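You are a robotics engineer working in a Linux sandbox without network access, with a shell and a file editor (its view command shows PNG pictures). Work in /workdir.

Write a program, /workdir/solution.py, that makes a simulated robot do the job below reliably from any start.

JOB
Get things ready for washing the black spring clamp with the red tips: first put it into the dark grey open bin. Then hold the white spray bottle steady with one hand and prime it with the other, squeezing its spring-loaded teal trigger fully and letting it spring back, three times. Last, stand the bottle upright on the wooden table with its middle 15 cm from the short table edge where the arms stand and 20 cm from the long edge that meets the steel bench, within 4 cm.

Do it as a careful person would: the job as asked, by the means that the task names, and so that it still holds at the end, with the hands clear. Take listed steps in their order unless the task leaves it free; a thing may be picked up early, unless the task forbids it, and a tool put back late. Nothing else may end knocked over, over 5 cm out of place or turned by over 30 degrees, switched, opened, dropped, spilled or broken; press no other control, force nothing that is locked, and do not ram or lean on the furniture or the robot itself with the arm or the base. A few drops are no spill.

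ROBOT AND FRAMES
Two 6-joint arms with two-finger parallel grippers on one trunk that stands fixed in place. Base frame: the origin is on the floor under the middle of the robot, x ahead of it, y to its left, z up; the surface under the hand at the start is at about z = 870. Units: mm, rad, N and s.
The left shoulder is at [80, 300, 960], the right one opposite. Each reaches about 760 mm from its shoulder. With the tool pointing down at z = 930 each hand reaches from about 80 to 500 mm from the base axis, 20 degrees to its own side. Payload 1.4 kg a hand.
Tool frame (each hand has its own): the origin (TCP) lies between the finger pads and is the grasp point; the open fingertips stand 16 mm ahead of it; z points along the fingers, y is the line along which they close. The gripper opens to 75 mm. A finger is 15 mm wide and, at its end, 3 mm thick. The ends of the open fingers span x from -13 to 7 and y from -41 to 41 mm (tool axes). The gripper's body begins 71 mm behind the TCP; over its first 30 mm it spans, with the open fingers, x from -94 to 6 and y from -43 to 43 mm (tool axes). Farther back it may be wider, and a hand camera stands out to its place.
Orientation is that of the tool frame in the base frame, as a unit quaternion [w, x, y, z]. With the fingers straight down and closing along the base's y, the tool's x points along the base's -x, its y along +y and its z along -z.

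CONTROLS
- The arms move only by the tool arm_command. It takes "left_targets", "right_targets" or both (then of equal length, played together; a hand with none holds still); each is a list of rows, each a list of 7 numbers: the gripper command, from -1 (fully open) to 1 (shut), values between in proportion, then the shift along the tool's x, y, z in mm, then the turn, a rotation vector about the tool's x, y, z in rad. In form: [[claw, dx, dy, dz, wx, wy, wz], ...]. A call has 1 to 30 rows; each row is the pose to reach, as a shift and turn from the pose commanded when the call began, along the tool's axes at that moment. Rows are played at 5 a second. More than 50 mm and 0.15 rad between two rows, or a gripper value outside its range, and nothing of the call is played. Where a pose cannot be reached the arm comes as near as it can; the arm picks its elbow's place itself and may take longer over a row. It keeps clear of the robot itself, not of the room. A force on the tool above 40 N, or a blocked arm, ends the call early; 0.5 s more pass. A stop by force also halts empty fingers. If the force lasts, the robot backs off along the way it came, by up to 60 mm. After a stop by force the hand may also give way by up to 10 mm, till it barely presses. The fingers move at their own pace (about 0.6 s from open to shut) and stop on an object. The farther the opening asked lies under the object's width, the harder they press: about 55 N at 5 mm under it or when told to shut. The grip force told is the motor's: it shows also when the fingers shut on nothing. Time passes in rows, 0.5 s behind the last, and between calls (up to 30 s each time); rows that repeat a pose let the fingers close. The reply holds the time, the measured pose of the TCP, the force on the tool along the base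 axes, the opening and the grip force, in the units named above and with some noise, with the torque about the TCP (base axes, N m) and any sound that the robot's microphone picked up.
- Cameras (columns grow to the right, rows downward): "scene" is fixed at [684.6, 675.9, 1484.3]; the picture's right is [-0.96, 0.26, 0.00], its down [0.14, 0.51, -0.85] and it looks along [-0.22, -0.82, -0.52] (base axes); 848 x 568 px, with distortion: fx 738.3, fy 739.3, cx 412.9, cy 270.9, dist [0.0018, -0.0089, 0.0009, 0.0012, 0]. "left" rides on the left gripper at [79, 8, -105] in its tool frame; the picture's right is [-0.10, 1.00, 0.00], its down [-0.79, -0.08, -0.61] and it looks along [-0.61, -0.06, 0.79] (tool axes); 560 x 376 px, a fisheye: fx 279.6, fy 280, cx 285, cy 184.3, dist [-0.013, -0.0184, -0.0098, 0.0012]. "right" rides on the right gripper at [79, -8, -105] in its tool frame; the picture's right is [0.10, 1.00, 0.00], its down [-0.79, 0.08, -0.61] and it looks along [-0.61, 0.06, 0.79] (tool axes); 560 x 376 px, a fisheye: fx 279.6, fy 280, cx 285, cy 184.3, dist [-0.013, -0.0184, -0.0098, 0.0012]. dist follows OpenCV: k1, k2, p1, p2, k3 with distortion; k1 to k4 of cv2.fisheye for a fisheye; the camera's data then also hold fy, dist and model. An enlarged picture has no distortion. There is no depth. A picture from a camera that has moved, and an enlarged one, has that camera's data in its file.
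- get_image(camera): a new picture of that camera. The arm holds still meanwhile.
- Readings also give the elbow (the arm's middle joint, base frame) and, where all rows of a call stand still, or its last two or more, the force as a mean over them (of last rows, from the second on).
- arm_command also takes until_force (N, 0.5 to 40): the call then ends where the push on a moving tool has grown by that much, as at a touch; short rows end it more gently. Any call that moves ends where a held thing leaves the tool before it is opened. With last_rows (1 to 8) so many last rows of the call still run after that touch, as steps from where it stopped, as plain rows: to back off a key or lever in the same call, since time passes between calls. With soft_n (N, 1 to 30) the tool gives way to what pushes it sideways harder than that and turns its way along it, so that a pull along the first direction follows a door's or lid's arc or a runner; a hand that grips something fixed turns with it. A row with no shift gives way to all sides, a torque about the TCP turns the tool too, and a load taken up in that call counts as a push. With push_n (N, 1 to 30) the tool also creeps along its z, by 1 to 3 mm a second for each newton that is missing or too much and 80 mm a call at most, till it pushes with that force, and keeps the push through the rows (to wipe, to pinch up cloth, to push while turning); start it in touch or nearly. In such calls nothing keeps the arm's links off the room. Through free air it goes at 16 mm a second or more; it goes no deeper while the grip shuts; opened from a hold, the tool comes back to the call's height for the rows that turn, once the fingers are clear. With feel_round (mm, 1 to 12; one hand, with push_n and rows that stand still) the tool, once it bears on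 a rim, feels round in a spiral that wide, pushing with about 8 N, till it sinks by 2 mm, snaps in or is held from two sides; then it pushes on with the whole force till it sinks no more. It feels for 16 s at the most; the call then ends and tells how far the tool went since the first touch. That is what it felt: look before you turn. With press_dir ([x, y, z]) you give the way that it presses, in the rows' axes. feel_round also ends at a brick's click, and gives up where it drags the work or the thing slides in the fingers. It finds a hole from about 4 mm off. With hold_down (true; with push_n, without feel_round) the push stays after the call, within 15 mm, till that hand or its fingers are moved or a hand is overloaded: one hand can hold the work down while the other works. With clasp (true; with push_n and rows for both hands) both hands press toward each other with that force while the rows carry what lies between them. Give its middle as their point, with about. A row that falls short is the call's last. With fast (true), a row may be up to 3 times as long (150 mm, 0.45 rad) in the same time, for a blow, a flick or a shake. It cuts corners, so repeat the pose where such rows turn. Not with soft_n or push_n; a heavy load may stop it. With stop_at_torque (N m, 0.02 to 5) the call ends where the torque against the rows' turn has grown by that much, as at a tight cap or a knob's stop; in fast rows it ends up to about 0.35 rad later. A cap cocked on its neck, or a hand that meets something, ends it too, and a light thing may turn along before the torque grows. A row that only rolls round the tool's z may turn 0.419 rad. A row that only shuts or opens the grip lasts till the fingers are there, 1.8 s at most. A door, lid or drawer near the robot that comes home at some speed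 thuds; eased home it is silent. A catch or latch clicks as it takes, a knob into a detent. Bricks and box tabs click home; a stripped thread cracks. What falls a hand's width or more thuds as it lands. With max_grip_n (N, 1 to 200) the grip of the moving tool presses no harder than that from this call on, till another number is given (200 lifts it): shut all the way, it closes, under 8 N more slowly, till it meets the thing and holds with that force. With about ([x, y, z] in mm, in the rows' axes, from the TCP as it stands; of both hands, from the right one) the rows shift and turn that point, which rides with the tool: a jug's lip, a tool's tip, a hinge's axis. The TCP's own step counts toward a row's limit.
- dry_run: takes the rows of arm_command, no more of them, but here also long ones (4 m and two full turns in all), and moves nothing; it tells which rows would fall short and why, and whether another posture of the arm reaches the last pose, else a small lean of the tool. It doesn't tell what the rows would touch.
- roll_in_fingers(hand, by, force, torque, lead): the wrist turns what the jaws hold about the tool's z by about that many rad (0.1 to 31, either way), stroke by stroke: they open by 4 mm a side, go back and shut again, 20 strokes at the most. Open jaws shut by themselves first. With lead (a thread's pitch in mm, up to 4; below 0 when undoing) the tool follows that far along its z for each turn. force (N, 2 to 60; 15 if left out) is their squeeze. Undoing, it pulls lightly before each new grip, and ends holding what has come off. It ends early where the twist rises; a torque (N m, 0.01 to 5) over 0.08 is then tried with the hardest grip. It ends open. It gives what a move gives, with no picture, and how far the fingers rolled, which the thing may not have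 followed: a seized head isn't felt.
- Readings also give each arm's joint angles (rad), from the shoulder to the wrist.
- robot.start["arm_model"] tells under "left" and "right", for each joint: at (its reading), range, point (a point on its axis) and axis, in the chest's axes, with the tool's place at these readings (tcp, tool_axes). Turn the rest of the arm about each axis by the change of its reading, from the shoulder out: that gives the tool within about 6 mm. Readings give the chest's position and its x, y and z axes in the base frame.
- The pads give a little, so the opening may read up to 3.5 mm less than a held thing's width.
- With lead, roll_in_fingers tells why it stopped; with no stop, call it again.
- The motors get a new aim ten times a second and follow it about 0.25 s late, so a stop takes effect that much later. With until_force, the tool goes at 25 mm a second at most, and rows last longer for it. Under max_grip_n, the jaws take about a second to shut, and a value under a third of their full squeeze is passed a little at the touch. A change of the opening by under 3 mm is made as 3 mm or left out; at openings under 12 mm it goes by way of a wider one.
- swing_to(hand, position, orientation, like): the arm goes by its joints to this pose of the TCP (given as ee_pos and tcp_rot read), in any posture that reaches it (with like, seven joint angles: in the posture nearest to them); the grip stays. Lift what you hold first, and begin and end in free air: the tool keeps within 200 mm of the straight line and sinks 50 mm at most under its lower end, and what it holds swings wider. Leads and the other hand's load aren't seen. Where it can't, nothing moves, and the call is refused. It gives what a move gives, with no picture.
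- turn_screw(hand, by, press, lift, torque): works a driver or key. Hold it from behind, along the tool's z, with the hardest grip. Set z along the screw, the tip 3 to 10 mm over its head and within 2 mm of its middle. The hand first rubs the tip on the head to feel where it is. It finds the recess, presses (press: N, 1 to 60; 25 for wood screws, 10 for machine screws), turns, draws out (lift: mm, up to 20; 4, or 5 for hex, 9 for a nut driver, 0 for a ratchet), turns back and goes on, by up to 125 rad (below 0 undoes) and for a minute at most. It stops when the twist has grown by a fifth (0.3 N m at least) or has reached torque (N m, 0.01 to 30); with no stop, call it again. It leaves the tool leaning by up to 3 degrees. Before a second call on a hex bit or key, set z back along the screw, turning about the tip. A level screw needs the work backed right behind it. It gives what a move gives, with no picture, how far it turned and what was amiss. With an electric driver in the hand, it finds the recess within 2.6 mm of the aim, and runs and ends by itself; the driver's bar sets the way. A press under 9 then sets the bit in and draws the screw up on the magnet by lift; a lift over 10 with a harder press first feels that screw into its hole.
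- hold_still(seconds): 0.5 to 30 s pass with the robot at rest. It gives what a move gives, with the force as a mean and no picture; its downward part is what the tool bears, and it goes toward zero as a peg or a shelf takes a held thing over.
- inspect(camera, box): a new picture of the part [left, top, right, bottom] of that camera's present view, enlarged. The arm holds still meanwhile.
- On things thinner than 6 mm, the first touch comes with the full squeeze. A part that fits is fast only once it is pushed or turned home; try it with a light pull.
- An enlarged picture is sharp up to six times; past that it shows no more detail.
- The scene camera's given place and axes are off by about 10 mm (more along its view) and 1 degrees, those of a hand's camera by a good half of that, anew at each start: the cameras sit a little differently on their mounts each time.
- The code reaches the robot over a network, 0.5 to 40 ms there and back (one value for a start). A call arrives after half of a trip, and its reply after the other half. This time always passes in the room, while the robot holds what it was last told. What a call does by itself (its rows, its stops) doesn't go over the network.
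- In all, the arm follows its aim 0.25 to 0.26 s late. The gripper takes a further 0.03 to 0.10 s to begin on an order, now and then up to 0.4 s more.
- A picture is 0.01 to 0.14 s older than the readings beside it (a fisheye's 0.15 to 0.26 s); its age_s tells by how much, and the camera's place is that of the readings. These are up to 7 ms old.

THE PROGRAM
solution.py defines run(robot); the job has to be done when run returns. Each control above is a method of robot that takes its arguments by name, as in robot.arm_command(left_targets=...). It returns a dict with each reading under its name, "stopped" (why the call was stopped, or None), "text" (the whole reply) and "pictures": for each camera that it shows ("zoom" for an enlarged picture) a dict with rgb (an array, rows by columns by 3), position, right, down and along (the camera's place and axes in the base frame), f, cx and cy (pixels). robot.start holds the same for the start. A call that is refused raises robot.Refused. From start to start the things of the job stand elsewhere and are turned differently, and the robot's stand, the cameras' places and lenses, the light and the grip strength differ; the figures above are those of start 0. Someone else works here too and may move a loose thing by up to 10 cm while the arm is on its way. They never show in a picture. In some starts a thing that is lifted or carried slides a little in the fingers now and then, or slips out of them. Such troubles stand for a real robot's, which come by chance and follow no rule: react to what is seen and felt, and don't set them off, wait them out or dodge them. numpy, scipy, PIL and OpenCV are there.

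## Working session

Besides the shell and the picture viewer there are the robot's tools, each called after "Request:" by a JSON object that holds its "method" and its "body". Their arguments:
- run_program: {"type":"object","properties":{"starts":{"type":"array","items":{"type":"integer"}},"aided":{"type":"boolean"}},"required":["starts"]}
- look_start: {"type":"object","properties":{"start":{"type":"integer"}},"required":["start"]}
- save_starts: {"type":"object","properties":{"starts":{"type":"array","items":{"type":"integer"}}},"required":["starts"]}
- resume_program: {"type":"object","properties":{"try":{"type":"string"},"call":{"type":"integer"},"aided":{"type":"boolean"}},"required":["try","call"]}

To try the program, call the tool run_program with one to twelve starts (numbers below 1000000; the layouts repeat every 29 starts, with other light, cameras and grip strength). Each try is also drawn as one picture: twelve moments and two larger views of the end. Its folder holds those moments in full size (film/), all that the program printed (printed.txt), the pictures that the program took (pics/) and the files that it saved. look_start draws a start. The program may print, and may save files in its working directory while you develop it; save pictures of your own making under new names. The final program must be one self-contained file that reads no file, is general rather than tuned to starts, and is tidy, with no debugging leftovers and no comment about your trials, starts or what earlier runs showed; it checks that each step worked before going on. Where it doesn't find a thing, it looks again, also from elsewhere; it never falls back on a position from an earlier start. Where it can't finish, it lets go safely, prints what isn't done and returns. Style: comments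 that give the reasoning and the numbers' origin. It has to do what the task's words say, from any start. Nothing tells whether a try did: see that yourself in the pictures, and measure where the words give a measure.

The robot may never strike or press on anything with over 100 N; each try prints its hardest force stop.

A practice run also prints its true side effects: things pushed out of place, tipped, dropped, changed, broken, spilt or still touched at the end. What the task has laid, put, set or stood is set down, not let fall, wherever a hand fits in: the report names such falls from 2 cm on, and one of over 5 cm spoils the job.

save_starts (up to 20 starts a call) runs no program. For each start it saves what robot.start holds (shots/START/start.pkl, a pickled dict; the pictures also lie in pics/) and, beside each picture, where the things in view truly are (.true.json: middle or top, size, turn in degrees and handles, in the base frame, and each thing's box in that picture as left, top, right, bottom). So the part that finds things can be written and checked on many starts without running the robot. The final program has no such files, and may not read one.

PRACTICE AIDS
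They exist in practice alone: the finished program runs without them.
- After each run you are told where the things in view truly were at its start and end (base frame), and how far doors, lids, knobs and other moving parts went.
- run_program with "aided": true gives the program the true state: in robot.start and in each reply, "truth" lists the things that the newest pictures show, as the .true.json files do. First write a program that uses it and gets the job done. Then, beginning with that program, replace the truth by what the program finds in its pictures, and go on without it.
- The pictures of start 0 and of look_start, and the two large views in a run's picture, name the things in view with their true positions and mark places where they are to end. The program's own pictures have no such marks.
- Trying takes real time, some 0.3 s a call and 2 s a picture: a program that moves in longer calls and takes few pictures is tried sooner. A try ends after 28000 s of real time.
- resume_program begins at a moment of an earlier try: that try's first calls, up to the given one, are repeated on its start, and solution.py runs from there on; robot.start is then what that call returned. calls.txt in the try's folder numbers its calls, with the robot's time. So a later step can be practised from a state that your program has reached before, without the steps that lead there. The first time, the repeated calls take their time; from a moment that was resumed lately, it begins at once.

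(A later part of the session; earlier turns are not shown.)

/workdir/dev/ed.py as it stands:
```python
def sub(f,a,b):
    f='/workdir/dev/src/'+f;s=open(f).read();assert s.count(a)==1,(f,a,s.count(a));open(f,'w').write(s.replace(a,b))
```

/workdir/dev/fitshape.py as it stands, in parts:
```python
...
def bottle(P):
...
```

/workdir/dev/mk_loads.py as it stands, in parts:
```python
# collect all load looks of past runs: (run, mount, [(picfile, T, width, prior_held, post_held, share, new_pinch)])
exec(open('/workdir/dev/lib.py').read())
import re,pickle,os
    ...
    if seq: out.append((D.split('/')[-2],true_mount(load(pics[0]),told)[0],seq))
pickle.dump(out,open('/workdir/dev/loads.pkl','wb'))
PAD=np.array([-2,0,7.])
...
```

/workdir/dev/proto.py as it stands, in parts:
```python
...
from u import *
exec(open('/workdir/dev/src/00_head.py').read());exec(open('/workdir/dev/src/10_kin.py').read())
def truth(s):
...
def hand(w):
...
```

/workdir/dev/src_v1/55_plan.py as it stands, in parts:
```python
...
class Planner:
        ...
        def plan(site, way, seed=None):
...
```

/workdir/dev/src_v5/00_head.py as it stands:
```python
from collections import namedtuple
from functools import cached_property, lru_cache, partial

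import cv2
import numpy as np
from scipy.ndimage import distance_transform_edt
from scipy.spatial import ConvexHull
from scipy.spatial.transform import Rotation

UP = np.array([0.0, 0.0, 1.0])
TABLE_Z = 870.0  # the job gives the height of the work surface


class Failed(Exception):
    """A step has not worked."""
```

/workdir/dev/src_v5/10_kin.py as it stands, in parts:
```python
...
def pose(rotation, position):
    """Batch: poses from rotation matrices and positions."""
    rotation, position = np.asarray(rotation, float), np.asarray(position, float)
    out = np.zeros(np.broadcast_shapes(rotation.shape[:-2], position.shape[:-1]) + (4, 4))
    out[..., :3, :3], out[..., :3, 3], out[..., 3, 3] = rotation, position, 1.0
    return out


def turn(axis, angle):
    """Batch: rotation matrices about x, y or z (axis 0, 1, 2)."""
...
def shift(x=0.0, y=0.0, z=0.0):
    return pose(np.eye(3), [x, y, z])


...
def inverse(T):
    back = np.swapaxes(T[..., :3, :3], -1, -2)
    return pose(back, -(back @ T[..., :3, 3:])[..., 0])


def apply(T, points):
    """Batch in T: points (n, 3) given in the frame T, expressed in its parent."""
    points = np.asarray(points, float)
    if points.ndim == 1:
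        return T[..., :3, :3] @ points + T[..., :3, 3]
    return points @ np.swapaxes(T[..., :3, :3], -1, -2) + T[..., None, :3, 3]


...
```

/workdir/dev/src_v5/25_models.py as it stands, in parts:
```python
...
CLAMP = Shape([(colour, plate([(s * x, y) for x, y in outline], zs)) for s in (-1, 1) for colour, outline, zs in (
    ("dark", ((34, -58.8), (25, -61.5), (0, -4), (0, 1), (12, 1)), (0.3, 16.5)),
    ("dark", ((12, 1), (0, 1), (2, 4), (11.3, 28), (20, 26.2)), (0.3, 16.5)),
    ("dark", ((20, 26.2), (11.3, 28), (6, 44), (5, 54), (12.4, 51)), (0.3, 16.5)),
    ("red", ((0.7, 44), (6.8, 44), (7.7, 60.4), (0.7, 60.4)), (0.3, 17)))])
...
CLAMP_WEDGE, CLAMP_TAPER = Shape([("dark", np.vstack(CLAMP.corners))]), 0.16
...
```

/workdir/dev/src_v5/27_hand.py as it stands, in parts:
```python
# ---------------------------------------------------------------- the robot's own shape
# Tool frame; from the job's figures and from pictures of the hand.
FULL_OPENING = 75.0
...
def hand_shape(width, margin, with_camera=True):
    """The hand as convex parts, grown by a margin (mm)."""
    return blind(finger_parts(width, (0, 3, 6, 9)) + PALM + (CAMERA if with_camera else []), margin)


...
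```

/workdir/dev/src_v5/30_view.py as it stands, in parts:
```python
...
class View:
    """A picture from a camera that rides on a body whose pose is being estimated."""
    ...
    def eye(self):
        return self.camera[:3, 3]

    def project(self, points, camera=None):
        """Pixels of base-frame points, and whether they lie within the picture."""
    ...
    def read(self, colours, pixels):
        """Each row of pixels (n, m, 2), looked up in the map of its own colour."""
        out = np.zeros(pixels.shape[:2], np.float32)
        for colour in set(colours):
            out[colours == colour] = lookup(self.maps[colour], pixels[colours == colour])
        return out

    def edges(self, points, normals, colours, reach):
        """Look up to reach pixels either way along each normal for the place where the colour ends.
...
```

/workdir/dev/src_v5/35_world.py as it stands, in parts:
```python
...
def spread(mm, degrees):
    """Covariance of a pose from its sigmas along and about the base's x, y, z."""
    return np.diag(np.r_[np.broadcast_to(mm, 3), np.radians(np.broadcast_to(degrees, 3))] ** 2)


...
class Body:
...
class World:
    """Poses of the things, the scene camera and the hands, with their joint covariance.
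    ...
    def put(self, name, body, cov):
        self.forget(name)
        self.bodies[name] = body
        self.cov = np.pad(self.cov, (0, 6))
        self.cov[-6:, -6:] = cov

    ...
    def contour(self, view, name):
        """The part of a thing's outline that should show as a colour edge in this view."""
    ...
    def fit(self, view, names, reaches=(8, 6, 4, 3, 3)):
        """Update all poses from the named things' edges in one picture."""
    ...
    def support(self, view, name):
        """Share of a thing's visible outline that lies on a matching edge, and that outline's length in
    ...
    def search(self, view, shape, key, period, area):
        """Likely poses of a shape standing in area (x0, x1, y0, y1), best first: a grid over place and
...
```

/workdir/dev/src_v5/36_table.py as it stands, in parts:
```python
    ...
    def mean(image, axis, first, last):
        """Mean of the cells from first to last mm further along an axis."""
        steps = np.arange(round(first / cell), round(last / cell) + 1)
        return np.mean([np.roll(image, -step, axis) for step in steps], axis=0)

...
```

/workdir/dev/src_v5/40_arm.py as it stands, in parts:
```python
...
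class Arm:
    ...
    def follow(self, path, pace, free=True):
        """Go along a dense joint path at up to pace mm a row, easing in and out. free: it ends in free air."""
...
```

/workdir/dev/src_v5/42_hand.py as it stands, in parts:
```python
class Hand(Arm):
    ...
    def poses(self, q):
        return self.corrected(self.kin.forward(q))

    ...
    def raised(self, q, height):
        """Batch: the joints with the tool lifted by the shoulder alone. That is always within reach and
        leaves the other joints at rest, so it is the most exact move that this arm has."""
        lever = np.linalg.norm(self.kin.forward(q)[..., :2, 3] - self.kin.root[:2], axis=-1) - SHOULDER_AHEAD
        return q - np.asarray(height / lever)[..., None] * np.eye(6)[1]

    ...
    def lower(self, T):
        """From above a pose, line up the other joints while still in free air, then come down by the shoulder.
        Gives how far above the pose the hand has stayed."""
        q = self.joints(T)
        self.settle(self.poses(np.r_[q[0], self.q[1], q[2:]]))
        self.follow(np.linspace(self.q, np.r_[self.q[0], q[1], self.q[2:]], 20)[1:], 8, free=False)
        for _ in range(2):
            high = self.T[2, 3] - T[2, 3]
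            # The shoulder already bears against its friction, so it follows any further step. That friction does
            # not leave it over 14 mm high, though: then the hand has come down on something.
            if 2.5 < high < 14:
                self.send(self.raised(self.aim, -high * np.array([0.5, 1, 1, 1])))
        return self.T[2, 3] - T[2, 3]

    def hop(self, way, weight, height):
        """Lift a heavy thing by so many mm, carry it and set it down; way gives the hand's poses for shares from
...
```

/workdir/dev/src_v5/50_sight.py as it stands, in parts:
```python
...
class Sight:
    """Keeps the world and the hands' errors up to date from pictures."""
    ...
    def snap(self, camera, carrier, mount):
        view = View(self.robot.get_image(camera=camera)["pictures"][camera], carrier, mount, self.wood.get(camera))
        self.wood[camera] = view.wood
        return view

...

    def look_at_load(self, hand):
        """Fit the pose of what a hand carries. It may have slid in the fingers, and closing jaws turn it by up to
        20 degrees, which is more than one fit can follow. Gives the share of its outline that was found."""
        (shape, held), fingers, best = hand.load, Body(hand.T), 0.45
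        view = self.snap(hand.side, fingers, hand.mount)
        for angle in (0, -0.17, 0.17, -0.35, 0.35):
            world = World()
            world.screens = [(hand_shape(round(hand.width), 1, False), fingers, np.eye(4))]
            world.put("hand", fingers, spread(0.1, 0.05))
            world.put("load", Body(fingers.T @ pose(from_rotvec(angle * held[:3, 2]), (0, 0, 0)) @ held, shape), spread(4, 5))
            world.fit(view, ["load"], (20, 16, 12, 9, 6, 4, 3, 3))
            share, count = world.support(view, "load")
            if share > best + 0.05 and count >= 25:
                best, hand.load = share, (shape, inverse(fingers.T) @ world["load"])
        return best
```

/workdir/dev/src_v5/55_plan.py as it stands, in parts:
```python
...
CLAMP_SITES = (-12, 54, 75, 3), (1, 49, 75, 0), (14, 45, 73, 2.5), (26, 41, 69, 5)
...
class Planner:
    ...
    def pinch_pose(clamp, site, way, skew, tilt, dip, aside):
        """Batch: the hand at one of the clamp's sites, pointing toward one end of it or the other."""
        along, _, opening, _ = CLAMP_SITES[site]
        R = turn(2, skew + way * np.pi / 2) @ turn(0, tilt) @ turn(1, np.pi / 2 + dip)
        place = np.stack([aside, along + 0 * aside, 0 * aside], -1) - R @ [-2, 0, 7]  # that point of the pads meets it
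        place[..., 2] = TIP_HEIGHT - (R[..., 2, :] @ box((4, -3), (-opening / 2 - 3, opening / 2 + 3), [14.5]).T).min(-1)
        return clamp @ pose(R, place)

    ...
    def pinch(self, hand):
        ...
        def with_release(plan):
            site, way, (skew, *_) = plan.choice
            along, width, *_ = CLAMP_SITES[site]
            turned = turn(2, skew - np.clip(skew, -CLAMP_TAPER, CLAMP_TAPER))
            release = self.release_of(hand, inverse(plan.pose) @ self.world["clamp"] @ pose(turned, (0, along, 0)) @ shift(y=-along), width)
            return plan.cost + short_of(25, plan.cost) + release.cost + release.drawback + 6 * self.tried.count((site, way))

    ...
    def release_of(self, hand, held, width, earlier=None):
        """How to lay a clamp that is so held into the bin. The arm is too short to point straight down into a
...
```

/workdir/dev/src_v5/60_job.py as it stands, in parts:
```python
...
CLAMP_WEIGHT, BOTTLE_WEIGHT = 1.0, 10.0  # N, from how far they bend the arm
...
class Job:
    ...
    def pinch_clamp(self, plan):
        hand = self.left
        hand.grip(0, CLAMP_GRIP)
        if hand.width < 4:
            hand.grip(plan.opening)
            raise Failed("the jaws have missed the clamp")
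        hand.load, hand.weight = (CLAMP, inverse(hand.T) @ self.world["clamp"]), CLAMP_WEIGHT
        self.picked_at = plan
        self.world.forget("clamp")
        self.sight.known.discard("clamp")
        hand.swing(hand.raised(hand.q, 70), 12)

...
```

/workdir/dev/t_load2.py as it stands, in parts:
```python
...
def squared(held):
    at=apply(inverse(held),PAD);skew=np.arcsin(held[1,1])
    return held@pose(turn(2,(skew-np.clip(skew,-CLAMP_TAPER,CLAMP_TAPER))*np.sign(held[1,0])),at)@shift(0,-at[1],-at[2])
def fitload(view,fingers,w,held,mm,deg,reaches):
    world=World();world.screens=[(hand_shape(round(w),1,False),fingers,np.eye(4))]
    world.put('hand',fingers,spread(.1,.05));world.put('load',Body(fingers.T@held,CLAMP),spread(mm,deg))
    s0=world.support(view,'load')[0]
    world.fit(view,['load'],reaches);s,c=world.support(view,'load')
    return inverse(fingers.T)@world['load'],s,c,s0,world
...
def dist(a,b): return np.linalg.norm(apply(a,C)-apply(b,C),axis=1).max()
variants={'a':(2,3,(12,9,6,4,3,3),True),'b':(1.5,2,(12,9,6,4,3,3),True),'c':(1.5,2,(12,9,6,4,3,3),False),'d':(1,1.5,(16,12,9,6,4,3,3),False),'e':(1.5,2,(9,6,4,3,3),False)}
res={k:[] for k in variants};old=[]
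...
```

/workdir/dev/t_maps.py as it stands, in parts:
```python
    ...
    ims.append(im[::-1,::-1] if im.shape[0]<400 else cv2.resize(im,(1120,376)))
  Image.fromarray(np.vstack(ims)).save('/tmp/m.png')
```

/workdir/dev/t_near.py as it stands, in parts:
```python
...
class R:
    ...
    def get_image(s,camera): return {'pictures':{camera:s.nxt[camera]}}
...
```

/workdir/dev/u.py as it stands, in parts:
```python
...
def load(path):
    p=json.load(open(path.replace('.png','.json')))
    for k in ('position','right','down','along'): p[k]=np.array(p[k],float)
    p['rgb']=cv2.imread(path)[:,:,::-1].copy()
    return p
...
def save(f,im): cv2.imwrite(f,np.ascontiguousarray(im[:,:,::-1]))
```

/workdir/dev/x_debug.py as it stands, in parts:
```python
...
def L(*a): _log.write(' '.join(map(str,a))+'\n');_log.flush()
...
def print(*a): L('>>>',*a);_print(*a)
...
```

```bash
cd /workdir; export OMP_NUM_THREADS=1; cat > /tmp/ov.py <<'EOF'
src=open('/workdir/dev/t_load2.py').read().split("variants=")[0];exec(src)
tiles=[]
for run,mount,seq in data:
    if run not in('043_start121','042_start72','043_start124','039_start56'): continue
    wood=None;held=None
    for n,(f,T,w,a,b,sh,new) in enumerate(seq[:5]):
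        if new: held=squared(a)
        fingers=Body(T);v=View(load(f),fingers,mount,wood);wood=v.wood
        h,s,c,s0,W=fitload(v,fingers,w,squared(held),1.5,2,(12,9,6,4,3,3))
        if s>.5: held=h
        sc=2;im=cv2.resize(v.picture['rgb'],None,fx=sc,fy=sc,interpolation=cv2.INTER_CUBIC);im=(255*(im/255.)**.7).astype(np.uint8)
        X,N,Cc=W.contour(v,'load');o,hh,px=v.edges(X,N,Cc,4)
        for p,g in zip(v.project(X)[0],(hh>0)&(abs(o)<np.maximum(1.5*px,2))): cv2.circle(im,tuple(((p+.5)*sc*8-4).astype(int)),10,(0,255,0) if g else (255,0,255),-1,cv2.LINE_AA,3)
        im=im[::-1,::-1][290:590,370:800].copy();cv2.putText(im,'%s %d %.2f'%(run[4:],n,s),(5,20),0,.6,(255,255,0),2);tiles.append(im)
    while len(tiles)%5: tiles.append(np.zeros_like(im))
Image.fromarray(np.vstack([np.hstack(tiles[i:i+5]) for i in range(0,len(tiles),5)])).resize((1720,960)).save('/tmp/m.png')
EOF
python3 /tmp/ov.py
```

```text
(no output)
```

View /tmp/m.png

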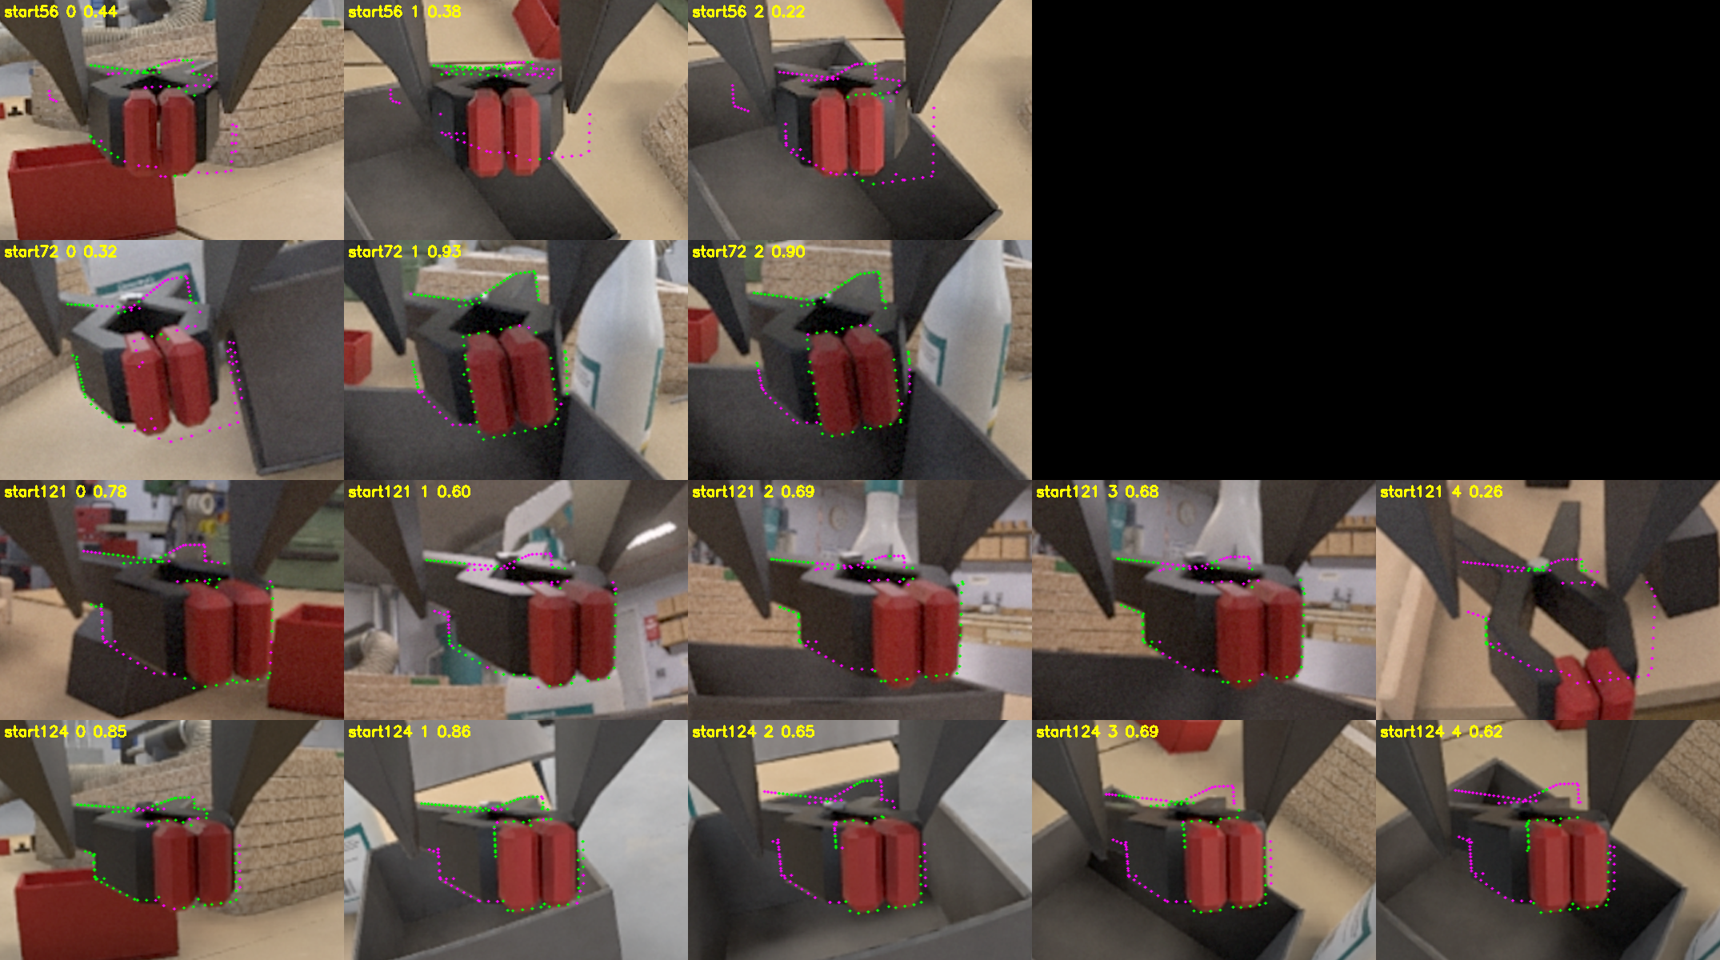

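```bash
cd /workdir; export OMP_NUM_THREADS=1; cat dev/src/27_hand.py; cat dev/ed.py; cat > /tmp/e.py <<'EOF'
exec(open('/workdir/dev/ed.py').read())
import re
f='/workdir/dev/src/50_sight.py';s=open(f).read()
i=s.index('    def look_at_load')
s=s[:i]+'''    def look_at_load(self, hand):
        """Fit the clamp's pose in the jaws. Its outline is easily confused with that of the bin behind it, so each
        fit stays close to a way in which it can sit there: askew within its taper, and perhaps tipped."""
        held, fingers, best = hand.load[1], Body(hand.T), 0.45
        view = self.snap(hand.side, fingers, hand.mount)
        for tipped, skew in product((0, -0.2, 0.2, -0.4, 0.4), (None, -0.12, 0, 0.12)):
            world = World()
            world.screens = [(hand_shape(round(hand.width), 1, False), fingers, np.eye(4))]
            world.put("hand", fingers, spread(0.1, 0.05))
            start = pose(turn(1, tipped), PAD) @ shift(*-PAD) @ pinched(held, skew)
            world.put("clamp", Body(fingers.T @ start, CLAMP), spread(1.5, 2))
            world.fit(view, ["clamp"], (12, 9, 6, 4, 3, 3))
            share, count = world.support(view, "clamp")
            if share > best + 0.05 + 0.3 * abs(tipped) and count >= 25:
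                best, hand.load = share, (CLAMP, inverse(fingers.T) @ world["clamp"])
        return best
'''
open(f,'w').write(s)
sub('/workdir/dev/src/00_head.py','from functools import cached_property, lru_cache, partial\n','from functools import cached_property, lru_cache, partial\nfrom itertools import product\n')
open('/workdir/dev/src/27_hand.py','a').write('''

PAD = np.array([-2.0, 0.0, 7.0])  # the point of the pads that meets the clamp as it lies on the table


def pinched(held, skew=None):
    """The clamp's pose in the tool frame once the jaws are shut on it: midway between them and so far askew.
    If that is not given, it keeps its angle as far as its taper allows."""
    at, angle = apply(inverse(held), PAD), np.arcsin(held[1, 1])
    skew = np.clip(angle, -CLAMP_TAPER, CLAMP_TAPER) if skew is None else skew
    return held @ pose(turn(2, (angle - skew) * np.sign(held[1, 0])), at) @ shift(0, -at[1], -at[2])
''')
P='/workdir/dev/src/55_plan.py'
sub(P,'''- R @ [-2, 0, 7]  # that point of the pads meets it''','''- R @ PAD''')
sub(P,'''            site, way, (skew, *_) = plan.choice
            along, width, *_ = CLAMP_SITES[site]
            turned = turn(2, skew - np.clip(skew, -CLAMP_TAPER, CLAMP_TAPER))
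            release = self.release_of(hand, inverse(plan.pose) @ self.world["clamp"] @ pose(turned, (0, along, 0)) @ shift(y=-along), width)
''','''            site, way, _ = plan.choice
            release = self.release_of(hand, pinched(inverse(plan.pose) @ self.world["clamp"]), CLAMP_SITES[site][1])
''')
sub('/workdir/dev/src/60_job.py','''(CLAMP, inverse(hand.T) @ self.world["clamp"]), CLAMP_WEIGHT''','''(CLAMP, pinched(inverse(hand.T) @ self.world["clamp"])), CLAMP_WEIGHT''')
EOF
python3 /tmp/e.py; cat > dev/t_load2.py <<'EOF'
exec(open('/workdir/dev/lib.py').read())
import pickle
from PIL import Image
data=pickle.load(open('/workdir/dev/loads.pkl','rb'))
C=np.vstack(CLAMP.corners)
def dist(a,b): return np.linalg.norm(apply(a,C)-apply(b,C),axis=1).max()
class H: side='left'
R=[];tiles=[]
for run,mount,seq in data:
    S=Sight.__new__(Sight);S.wood={};h=H();h.mount=mount;G=[]
    for n,(f,T,w,a,b,sh,new) in enumerate(seq):
        if new: h.load=(CLAMP,pinched(a));G.append([])
        p=load(f);h.T=T;h.width=w
        S.robot=type('R',(),{'get_image':lambda s,camera:{'pictures':{'left':p}}})()
        before=h.load[1];s=S.look_at_load(h);G[-1].append((h.load[1],s))
        if (not new and dist(before,h.load[1])>8) or s<.55 :
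            fingers=Body(T);v=View(p,fingers,mount,S.wood['left']);W=World();W.screens=[(hand_shape(round(w),1,False),fingers,np.eye(4))];W.put('load',Body(T@h.load[1],CLAMP),spread(1,1))
            sc=2;im=cv2.resize(v.picture['rgb'],None,fx=sc,fy=sc,interpolation=cv2.INTER_CUBIC);im=(255*(im/255.)**.7).astype(np.uint8)
            X,N,Cc=W.contour(v,'load');o,hh,px=v.edges(X,N,Cc,4)
            for q,g in zip(v.project(X)[0],(hh>0)&(abs(o)<np.maximum(1.5*px,2))): cv2.circle(im,tuple(((q+.5)*sc*8-4).astype(int)),12,(0,255,0) if g else (255,0,255),-1,cv2.LINE_AA,3)
            im=im[::-1,::-1][290:590,370:800].copy();cv2.putText(im,'%s %d %.2f d%.0f'%(run[4:],n,s,dist(before,h.load[1])),(5,20),0,.7,(255,255,0),2);tiles.append(im)
    for g in G:
        if len(g)>1: R.append((round(max(dist(x[0],y[0]) for x in g for y in g)),run,np.mean([x[1] for x in g])))
print(np.percentile([r[0] for r in R],[50,80,95,100]),'share %.2f'%np.mean([r[2] for r in R]),[r[:2] for r in sorted(R)[-6:]],len(tiles))
tiles=tiles[:15]
while len(tiles)%5: tiles.append(np.zeros_like(tiles[0]))
im=np.vstack([np.hstack(tiles[i:i+5]) for i in range(0,len(tiles),5)]);Image.fromarray(im).resize((im.shape[1]*3//4,im.shape[0]*3//4)).save('/tmp/m.png')
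EOF
time python3 dev/t_load2.py
```

```text
# ---------------------------------------------------------------- the robot's own shape
# Tool frame; from the job's figures and from pictures of the hand.
FULL_OPENING = 75.0
# Sections of one finger: z, the edge on the camera's side (x), the slanting edge (x), and the inner
# and outer face (y beyond half the opening).
FINGER = np.array([(16, 4.2, 2, 0, 3.2), (13, 4.4, -3.2, 0, 4.2), (4, 5, -13.2, 0, 5.4), (-6, 5.7, -22.8, 0.6, 6.2),
                   (-20, 6.6, -35, 1.5, 9.2), (-32, 7.4, -46.5, 2.4, 13.6), (-44, 8.2, -62, 3.2, 17.4),
                   (-54, 8.9, -84, 3.9, 20.8), (-62, 9, -94, 4.5, 23.3), (-72, 9, -94, 4.5, 24.5)])


def finger_parts(width, cuts, blade=None):
    """Both fingers, cut at the given sections into convex parts. blade: thickness of the slanting edge."""
    def section(row, side):
        z, near, far, inner, outer = row
        back = outer if blade is None else inner + blade
        return [(x, side * (width / 2 + y), z) for x, y in ((near, inner), (near, outer), (far, inner), (far, back))]

    return [np.vstack([section(row, side) for row in FINGER[a:b + 1]])
            for side in (-1, 1) for a, b in zip(cuts, cuts[1:])]


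PALM = [box((-94, 8), (-43, 43), (-96, -66)), box((-94, -70), (-16, 16), (-122, -96)),
        cylinder(30, -195, -94) + [-44, 0, 0]]
# The camera is a cube of about 22 mm that stands on edge at the end of a stalk.
CAMERA = [box((-20, 80), (-9, 9), (-123, -108)),
          box(*[(-12, 12), (-17, 17), (-12, 12)]) @ turn(1, -0.66).T + [86, 0, -115]]


@lru_cache(64)
def hand_shape(width, margin, with_camera=True):
    """The hand as convex parts, grown by a margin (mm)."""
    return blind(finger_parts(width, (0, 3, 6, 9)) + PALM + (CAMERA if with_camera else []), margin)


# Upper arm, forearm and wrist link in the frames of Kinematics.links, with 10 mm to spare.
LINKS = (blind([box((-40, 40), (-40, 40), (-60, UPPER_ARM + 40))], 10),
         blind([box((-85, 40), (-45, 45), (-35, 100)), box((-60, 32), (-35, 35), (120, FOREARM + 30))], 10),
         blind([box((-94, 32), (-35, 35), (-75, 35))], 10))
def sub(f,a,b):
    f='/workdir/dev/src/'+f;s=open(f).read();assert s.count(a)==1,(f,a,s.count(a));open(f,'w').write(s.replace(a,b))Traceback (most recent call last):
  File "/tmp/e.py", line 23, in <module>
    sub('/workdir/dev/src/00_head.py','from functools import cached_property, lru_cache, partial\n','from functools import cached_property, lru_cache, partial\nfrom itertools import product\n')
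    ~~~^^^^^^^^^^^^^^^^^^^^^^^^^^^^^^^^^^^^^^^^^^^^^^^^^^^^^^^^^^^^^^^^^^^^^^^^^^^^^^^^^^^^^^^^^^^^^^^^^^^^^^^^^^^^^^^^^^^^^^^^^^^^^^^^^^^^^^^^^^^^^^^^^^^^^^^^^^^^^^^^^^^^^^^^^^^^^^^^^^^^^^^^^^
  File "<string>", line 2, in sub
FileNotFoundError: [Errno 2] No such file or directory: '/workdir/dev/src//workdir/dev/src/00_head.py'
Traceback (most recent call last):
  File "/workdir/dev/t_load2.py", line 12, in <module>
    if new: h.load=(CLAMP,pinched(a));G.append([])
                          ^^^^^^^
NameError: name 'pinched' is not defined

real	0m0.339s
user	0m0.303s
sys	0m0.036s
```

View /tmp/m.png

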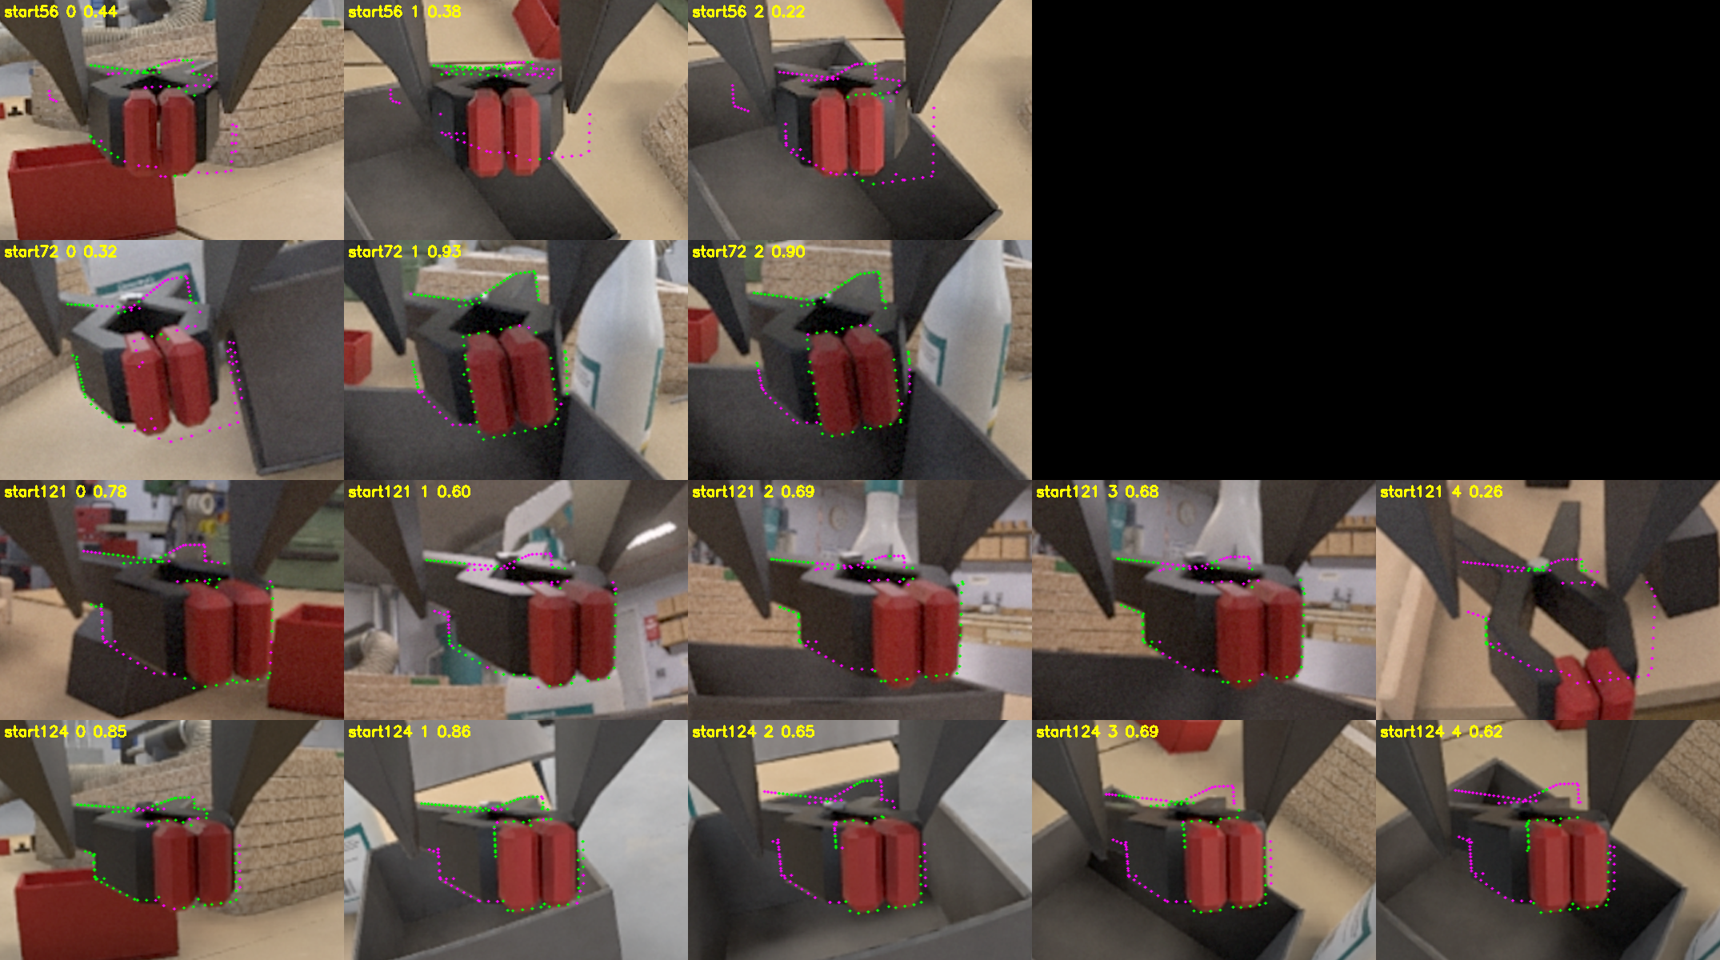

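```bash
cd /workdir; export OMP_NUM_THREADS=1; sed -i "s#sub('/workdir/dev/src/#sub('#; s#^P='/workdir/dev/src/#P='#" /tmp/e.py; python3 /tmp/e.py; time python3 dev/t_load2.py
```

```text
[ 3.   7.2  9.9 28. ] share 0.83 [(8, '043_start119'), (8, '043_start124'), (9, '037_start20'), (9, '039_start53'), (12, '037_start21'), (28, '043_start121')] 7
real	0m42.237s
user	0m42.015s
sys	0m0.207s
```

View /tmp/m.png

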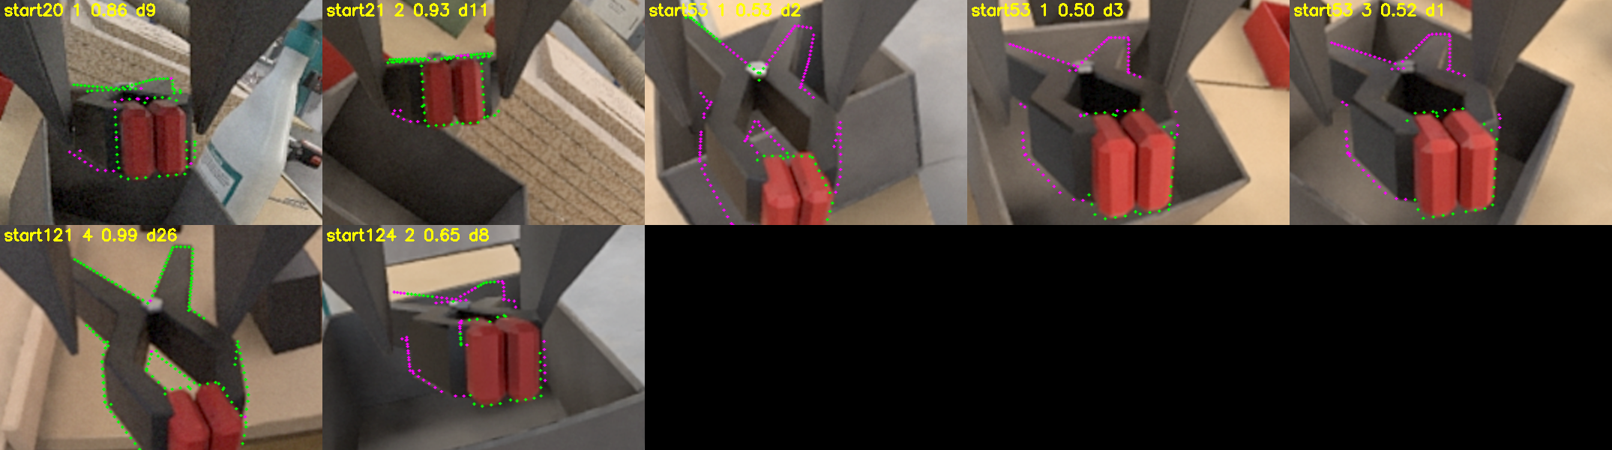

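```bash
cd /workdir; export OMP_NUM_THREADS=1; cat > /tmp/e.py <<'EOF'
exec(open('/workdir/dev/ed.py').read())
sub('42_hand.py','''        self.follow(np.linspace(self.q, np.r_[self.q[0], q[1], self.q[2:]], 20)[1:], 8, free=False)
''','''        q = np.r_[self.q[0], q[1], self.q[2:]]
        self.follow(np.linspace(self.q, self.raised(q, T[2, 3] - self.poses(q)[2, 3]), 20)[1:], 8, free=False)
''')
EOF
python3 /tmp/e.py; cat > dev/hops.py <<'EOF'
import re,glob,sys,numpy as np
rows=[]
for D in sorted(glob.glob('/workdir/runs/0*_start*/')):
    name=D.split('/')[-2]
    if int(name[:3])<int(sys.argv[1]): continue
    try: L=open(D+'log.txt').read().splitlines()
    except FileNotFoundError: continue
    drift=np.zeros(2);bottle=None
    for i,l in enumerate(L):
        m=re.search(r'look \d+ right bottle.*\[(\d+) (-?\d+) 870\|(-?\d+)',l)
        if m: bottle=np.array(list(map(float,m.groups())))
        m=re.match(r' (spot|last) \S+ \[(\d+) (-?\d+) 870\|(-?\d+)',l)
        if m and 'CARRY' in L[i+1]:
            spot=np.array(list(map(float,m.groups()[1:])));hop=None;g=None
            for k in L[i+2:i+40]:
                if '>>>' in k: break
                h=re.search(r'hop (\d+) \[(\d+) (-?\d+) (\d+)\|(-?\d+) (-?\d+)',k)
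                if h: hop=list(map(float,h.groups()))
                gg=re.search(r'grip \[75.\].*shift \[([^\]]*)\]',k)
                if gg and g is None: g=gg[1]
                e=re.search(r'look \d+ right bottle.*\[(\d+) (-?\d+) 870\|(-?\d+)',k)
                if e:
                    est=np.array(list(map(float,e.groups())));aim=spot[:2]-drift;raw=est[:2]-aim
                    u=aim-[80,-300];u/=np.linalg.norm(u);d=aim-bottle[:2];n=np.linalg.norm(d);d/=n
                    rows.append((m[1]=='last',n,raw@u,np.cross(np.r_[u,0],np.r_[raw,0])[2],raw@d,*(est-spot)[:2],d@u))
                    print(name[:3]+name[9:],m[1],'len %3.0f out %+.1f'%(n,d@u),'raw radial %+3.0f tang %+3.0f'%rows[-1][2:4],'res',(est-spot)[:2],'z',hop[3],'dip',hop[5],'|',g)
                    drift=np.clip(drift+.8*(est-spot)[:2],-15,15);break
R=np.array(rows)
for k in (0,1): print(k,R[R[:,0]==k].mean(0).round(1),R[R[:,0]==k].std(0).round(1))
EOF
python3 dev/hops.py 39
```

```text
03936 spot len  58 out -1.0 raw radial  -9 tang  -1 res [-8. -3.] z 1122.0 dip 70.0 | -0.5  0.4  0.6
03936 last len  78 out -0.2 raw radial -11 tang  +0 res [-5.  1.] z 1122.0 dip 60.0 | -0.5  0.2  0.9
03938 spot len 104 out -1.0 raw radial  -6 tang  -6 res [-4. -8.] z 1114.0 dip 77.0 |  3.9 -0.1  6.5
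03938 last len  62 out +0.5 raw radial -21 tang  -2 res [-17.   1.] z 1125.0 dip 64.0 |  1.7  0.5 -3.4
03939 spot len  27 out +0.6 raw radial -13 tang  -1 res [-12.  -6.] z 1123.0 dip 74.0 |  2.2  0.6 -6.7
03941 spot len 181 out -0.8 raw radial -11 tang  -3 res [-11.  -4.] z 1120.0 dip 70.0 | -0.2 -0.1  1. 
03941 last len  99 out +1.0 raw radial -14 tang  +0 res [-5.  1.] z 1122.0 dip 60.0 |  4.5 -0.3 -0.4
03953 spot len  25 out -0.9 raw radial  -9 tang  -0 res [-8. -3.] z 1115.0 dip 71.0 |  3.6  0.3 -0.6
03953 last len  62 out -0.8 raw radial -14 tang  -2 res [-7. -3.] z 1119.0 dip 63.0 |  4.2  2.4 -4.1
03956 spot len  91 out -0.8 raw radial -12 tang  -2 res [-10.  -6.] z 1118.0 dip 69.0 |  3.1  1.4 -3.1
03956 last len  91 out +0.2 raw radial -10 tang  +2 res [-2.  5.] z 1124.0 dip 61.0 |  4.4  0.9 -4.1
04039 spot len 182 out -0.6 raw radial -12 tang  +4 res [-12.   2.] z 1119.0 dip 73.0 |  2.9 -0.3 -5.2
04039 last len  82 out +0.7 raw radial -10 tang  -1 res [ 0. -5.] z 1126.0 dip 61.0 |  3.6  1.2 -7.2
04053 spot len  28 out -0.8 raw radial  -5 tang  -5 res [-3. -6.] z 1118.0 dip 72.0 | 2.  0.3 4.5
04053 last len  63 out -0.9 raw radial -10 tang  +1 res [-8.  3.] z 1122.0 dip 64.0 |  4.7  1.3 -6.1
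04214 spot len 184 out -0.9 raw radial  -5 tang  -1 res [-5. -2.] z 1108.0 dip 75.0 | -0.3  0.1  0.5
04214 last len  85 out +1.0 raw radial -10 tang  -1 res [-5. -2.] z 1124.0 dip 74.0 |  3.7  1.9 -3.2
04243 spot len 189 out -0.9 raw radial  -6 tang  -4 res [-5. -5.] z 1119.0 dip 75.0 | -0.2  0.3  0.5
04243 last len  89 out +0.9 raw radial  -5 tang  -0 res [-1.  2.] z 1121.0 dip 74.0 | 2.2 0.9 0.8
04272 spot len 184 out -0.9 raw radial  -3 tang  -2 res [-2. -3.] z 1111.0 dip 76.0 | -0.4  1.   0.3
04272 last len  85 out +0.9 raw radial -11 tang  +0 res [-9. -1.] z 1127.0 dip 75.0 |  2.3  0.6 -3.8
043116 spot len 148 out -1.0 raw radial  -5 tang  +1 res [-5.  0.] z 1111.0 dip 69.0 |  4.3 -0.5  2.5
043116 last len  81 out +0.9 raw radial -23 tang  -4 res [-18.  -6.] z 1122.0 dip 60.0 |  4.9  1.2 -4.7
043117 spot len 125 out -1.0 raw radial  -9 tang  +2 res [-9. -1.] z 1118.0 dip 72.0 |  3.6  0.8 -3.3
043117 last len  84 out +0.7 raw radial -14 tang  -0 res [-7. -2.] z 1124.0 dip 60.0 | 4.1 1.  1.8
043118 spot len 128 out -1.0 raw radial  -9 tang  -0 res [-8. -3.] z 1119.0 dip 73.0 | -0.4  0.   0.2
043118 last len  82 out +0.7 raw radial -16 tang  +0 res [-9.  0.] z 1124.0 dip 60.0 | -0.5  0.4  0.3
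043119 spot len  29 out -0.9 raw radial  -6 tang -10 res [ -3. -11.] z 1112.0 dip 67.0 | 2.8 1.  5.1
043119 last len  19 out +1.0 raw radial -21 tang  +5 res [-19.   9.] z 1127.0 dip 61.0 | 3.9 0.2 1.4
043120 spot len  52 out -1.0 raw radial -12 tang  -1 res [-11.  -6.] z 1119.0 dip 76.0 | -0.2 -0.3  0.3
043120 last len  61 out -0.3 raw radial -17 tang  -0 res [-7.  0.] z 1122.0 dip 60.0 |  4.2  1.7 -6.2
043121 spot len 125 out -1.0 raw radial -13 tang  -2 res [-12.  -4.] z 1114.0 dip 66.0 | -0.5 -0.1  0.8
043121 last len  88 out +0.8 raw radial -11 tang  +3 res [-2.  5.] z 1124.0 dip 60.0 | -0.4 -0.4  0.4
043122 spot len  73 out -1.0 raw radial  -6 tang  +1 res [-6. -1.] z 1118.0 dip 68.0 |  4.6  1.8 -0.4
043122 last len  74 out -0.0 raw radial  -7 tang  +4 res [-3.  4.] z 1121.0 dip 61.0 |  4.1  0.1 -7.8
043123 spot len  87 out -1.0 raw radial -10 tang  +0 res [-10.  -3.] z 1120.0 dip 70.0 | -0.7  0.3  0.5
043123 last len  74 out +0.3 raw radial -11 tang  +1 res [-3.  2.] z 1129.0 dip 61.0 | -0.2  0.5  0.7
043124 spot len 187 out -0.7 raw radial -18 tang  +1 res [-18.  -1.] z 1122.0 dip 71.0 | -0.4  0.7  0.9
043124 last len 106 out +0.9 raw radial  -8 tang  +2 res [6. 1.] z 1120.0 dip 60.0 | -0.3 -0.3  0.3
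043125 spot len 138 out -1.0 raw radial -10 tang  -5 res [-8. -7.] z 1111.0 dip 76.0 |  4.7 -0.2 -2.4
043125 last len  83 out +0.8 raw radial -23 tang  +0 res [-16.   2.] z 1127.0 dip 60.0 |  4.2  1.9 -5.7
0 [  0.  111.7  -8.9  -1.6   7.3  -8.1  -3.9  -0.8] [ 0.  58.7  3.6  2.9  4.4  3.8  2.9  0.3]
1 [  1.   77.3 -13.4   0.6  -6.8  -6.8   0.8   0.5] [ 0.  17.7  4.9  2.   8.4  6.3  3.4  0.6]
```

```bash
cd /workdir
cat > solution.py <<'EOF'
def show(r):
    print({k: r[k] for k in ("stopped", "right_ee_pos", "right_force", "right_wrist_torque", "right_width", "right_joint angles")})
def run(robot):
    show(robot.start)
    show(robot.hold_still(seconds=1))
    show(robot.arm_command(right_targets=[[-1,0,0,0,0,0,0]]*3, max_grip_n=200))
EOF
```

```text
(no output)
```

Request:
{"method": "resume_program", "body": {"try": "043_start119", "call": 83, "aided": true}}

```text
start 119: the program ran to its end; ended at 219 s after 2 calls; force stops 1, the hardest at 40 N; side effects: spray is still touched; picture: runs/044_start119/film.png
truly, at the start (base frame, mm): spring clamp middle [691.0, 270.0, 879.0], turned 80.0 degrees; parts bin middle [563.0, 101.0, 910.0], turned -136.0 degrees; spray bottle middle [668.0, -120.0, 1005.0], turned 0.0 degrees; spray bottle trigger middle [631.0, -120.0, 1095.0], turned to -0.0 degrees (shut 0.0, open 20.0); work table middle [2000.0, 140.0, 435.0], turned 0.0 degrees; hold-down block middle [560.0, 275.0, 900.0], turned 10.0 degrees; routing jig middle [570.0, 555.0, 895.0], turned -2.0 degrees; hold-down block middle [750.0, 360.0, 900.0], turned 170.0 degrees; parts tub middle [795.0, 250.0, 895.0], turned 3.0 degrees; hex key middle [819.0, -336.0, 872.0], turned 0.0 degrees; wood screw middle [812.0, -235.0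, 873.0], turned 30.0 degrees; hex nut middle [820.0, -270.0, 874.0], turned 20.0 degrees; hex nut middle [817.0, -200.0, 874.0], turned 0.0 degrees; wood screw middle [825.0, -360.0, 873.0], turned 4.0 degrees
truly, at the end (base frame, mm): spring clamp middle [576.0, 90.0, 883.0], turned 133.0 degrees; parts bin middle [563.0, 101.0, 910.0], turned -136.0 degrees; spray bottle middle [571.0, -185.0, 1005.0], turned 4.0 degrees; spray bottle trigger middle [535.0, -188.0, 1095.0], turned to -0.0 degrees (shut 0.0, open 20.0); work table middle [2000.0, 140.0, 435.0], turned 0.0 degrees; hold-down block middle [560.0, 275.0, 900.0], turned 10.0 degrees; routing jig middle [570.0, 555.0, 895.0], turned -2.0 degrees; hex nut middle [817.0, -200.0, 874.0], turned 0.0 degrees; wood screw middle [812.0, -235.0, 873.0], turned 30.0 degrees; hex nut middle [820.0, -270.0, 874.0], turned 20.0 degrees; hex key middle [819.0, -336.0, 872.0], turned 0.0 degrees; hold-down block middle [750.0, 360.0, 900.0], turned 170.0 degrees; wood screw middle [825.0, -360.0, 873.0], turned 4.0 degrees; serving board middle [960.0, -103.0, 984.0], turned -1.0 degrees; serving board middle [958.0, -101.0, 966.0], turned -1.0 degrees; serving board middle [958.0, -102.0, 949.0], turned -1.0 degrees
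truly, parts that move: spray bottle trigger turns from 0 (shut) to 20 (open) degrees: -0 at the start, -0 to 20 on the way, -0 at the end
{'stopped': None, 'right_ee_pos': [571.5, -178.8, 1129.4], 'right_force': [-4.9, -1.5, 1.3], 'right_wrist_torque': [-0.05, 0.26, 0.01], 'right_width': 23.9, 'right_joint angles': [0.286, 0.206, 0.0, 1.435, 0.326, 1.775, 0.12]}
{'stopped': None, 'right_ee_pos': [571.5, -178.8, 1129.4], 'right_force': [-6.1, -1.6, 1.0], 'right_wrist_torque': [-0.03, 0.31, 0.04], 'right_width': 23.9, 'right_joint angles': [0.286, 0.206, 0.0, 1.435, 0.326, 1.775, 0.12]}
{'stopped': 'stopped in row 1 (right hand): the force on the tool passed its limit at 40 N (the readings are from after the stop); the commanded pose is now the measured one', 'right_ee_pos': [573.3, -178.0, 1126.2], 'right_force': [-0.5, -0.8, 0.9], 'right_wrist_torque': [-0.06, -0.02, -0.04], 'right_width': 74.7, 'right_joint angles': [0.288, 0.213, 0.0, 1.433, 0.326, 1.775, 0.12]}
```

```bash
cd /workdir; cat > solution.py <<'EOF'
def show(r):
    t=[(x['centre'],x.get('tilt')) for x in r.get('truth') or [] if x['name']=='spray bottle']
    print({k[6:]: r[k] for k in ("right_ee_pos", "right_force", "right_width","right_grip_force")},bool(r["stopped"]),t)
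def run(robot):
    show(robot.start)
    print([(x['centre'],x) for x in robot.get_image(camera='right')['truth'] if x['name']=='spray bottle'])
    show(robot.arm_command(right_targets=[[1,0,0,0,0,0,0]]*3, max_grip_n=10))
    show(robot.arm_command(right_targets=[[1-2*30/75,0,0,0,0,0,0]]*3))
    show(robot.arm_command(right_targets=[[-1,0,0,0,0,0,0]]*3))
EOF
```

```text
(no output)
```

Request:
{"method": "resume_program", "body": {"try": "043_start119", "call": 83, "aided": true}}

```text
start 119: the program ran to its end; ended at 220 s after 4 calls; force stops 0; side effects: none; picture: runs/045_start119/film.png
truly, at the start (base frame, mm): spring clamp middle [691.0, 270.0, 879.0], turned 80.0 degrees; parts bin middle [563.0, 101.0, 910.0], turned -136.0 degrees; spray bottle middle [668.0, -120.0, 1005.0], turned 0.0 degrees; spray bottle trigger middle [631.0, -120.0, 1095.0], turned to -0.0 degrees (shut 0.0, open 20.0); work table middle [2000.0, 140.0, 435.0], turned 0.0 degrees; hold-down block middle [560.0, 275.0, 900.0], turned 10.0 degrees; routing jig middle [570.0, 555.0, 895.0], turned -2.0 degrees; hold-down block middle [750.0, 360.0, 900.0], turned 170.0 degrees; parts tub middle [795.0, 250.0, 895.0], turned 3.0 degrees; hex key middle [819.0, -336.0, 872.0], turned 0.0 degrees; wood screw middle [812.0, -235.0, 873.0], turned 30.0 degrees; hex nut middle [820.0, -270.0, 874.0], turned 20.0 degrees; hex nut middle [817.0, -200.0, 874.0], turned 0.0 degrees; wood screw middle [825.0, -360.0, 873.0], turned 4.0 degrees
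truly, at the end (base frame, mm): spring clamp middle [576.0, 90.0, 883.0], turned 133.0 degrees; parts bin middle [563.0, 101.0, 910.0], turned -136.0 degrees; spray bottle middle [570.0, -186.0, 1005.0], turned 4.0 degrees; spray bottle trigger middle [533.0, -188.0, 1095.0], turned to -0.0 degrees (shut 0.0, open 20.0); work table middle [2000.0, 140.0, 435.0], turned 0.0 degrees; hold-down block middle [560.0, 275.0, 900.0], turned 10.0 degrees; routing jig middle [570.0, 555.0, 895.0], turned -2.0 degrees; hex nut middle [817.0, -200.0, 874.0], turned 0.0 degrees; wood screw middle [812.0, -235.0, 873.0], turned 30.0 degrees; hex nut middle [820.0, -270.0, 874.0], turned 20.0 degrees; hex key middle [819.0, -336.0, 872.0], turned 0.0 degrees; hold-down block middle [750.0, 360.0, 900.0], turned 170.0 degrees; wood screw middle [825.0, -360.0, 873.0], turned 4.0 degrees; serving board middle [960.0, -103.0, 984.0], turned -1.0 degrees; serving board middle [958.0, -101.0, 966.0], turned -1.0 degrees; serving board middle [958.0, -102.0, 949.0], turned -1.0 degrees
truly, parts that move: spray bottle trigger turns from 0 (shut) to 20 (open) degrees: -0 at the start, -0 to -0 on the way, -0 at the end
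{'ee_pos': [571.5, -178.8, 1129.4], 'force': [-4.9, -1.5, 1.3], 'width': 23.9, 'grip_force': 59.5} False [([575.0, -183.0, 1006.0], 2)]
[([575.0, -183.0, 1006.0], {'name': 'spray bottle', 'centre': [575.0, -183.0, 1006.0], 'size': [111.0, 58.0, 270.0], 'yaw': 5.0, 'tilt': 2, 'foot_top_z': [869.0, 1143.0]})]
{'ee_pos': [571.6, -179.0, 1129.4], 'force': [-5.4, -1.1, -0.1], 'width': 23.9, 'grip_force': 12.3} False [([576.0, -183.0, 1006.0], 2)]
{'ee_pos': [574.0, -179.2, 1127.8], 'force': [-5.2, -1.8, -0.8], 'width': 30.1, 'grip_force': 0.2} False [([570.0, -185.0, 1005.0], 0)]
{'ee_pos': [573.9, -178.7, 1127.8], 'force': [-1.1, -0.7, 1.7], 'width': 74.9, 'grip_force': 0.1} False [([570.0, -186.0, 1005.0], 0)]
```

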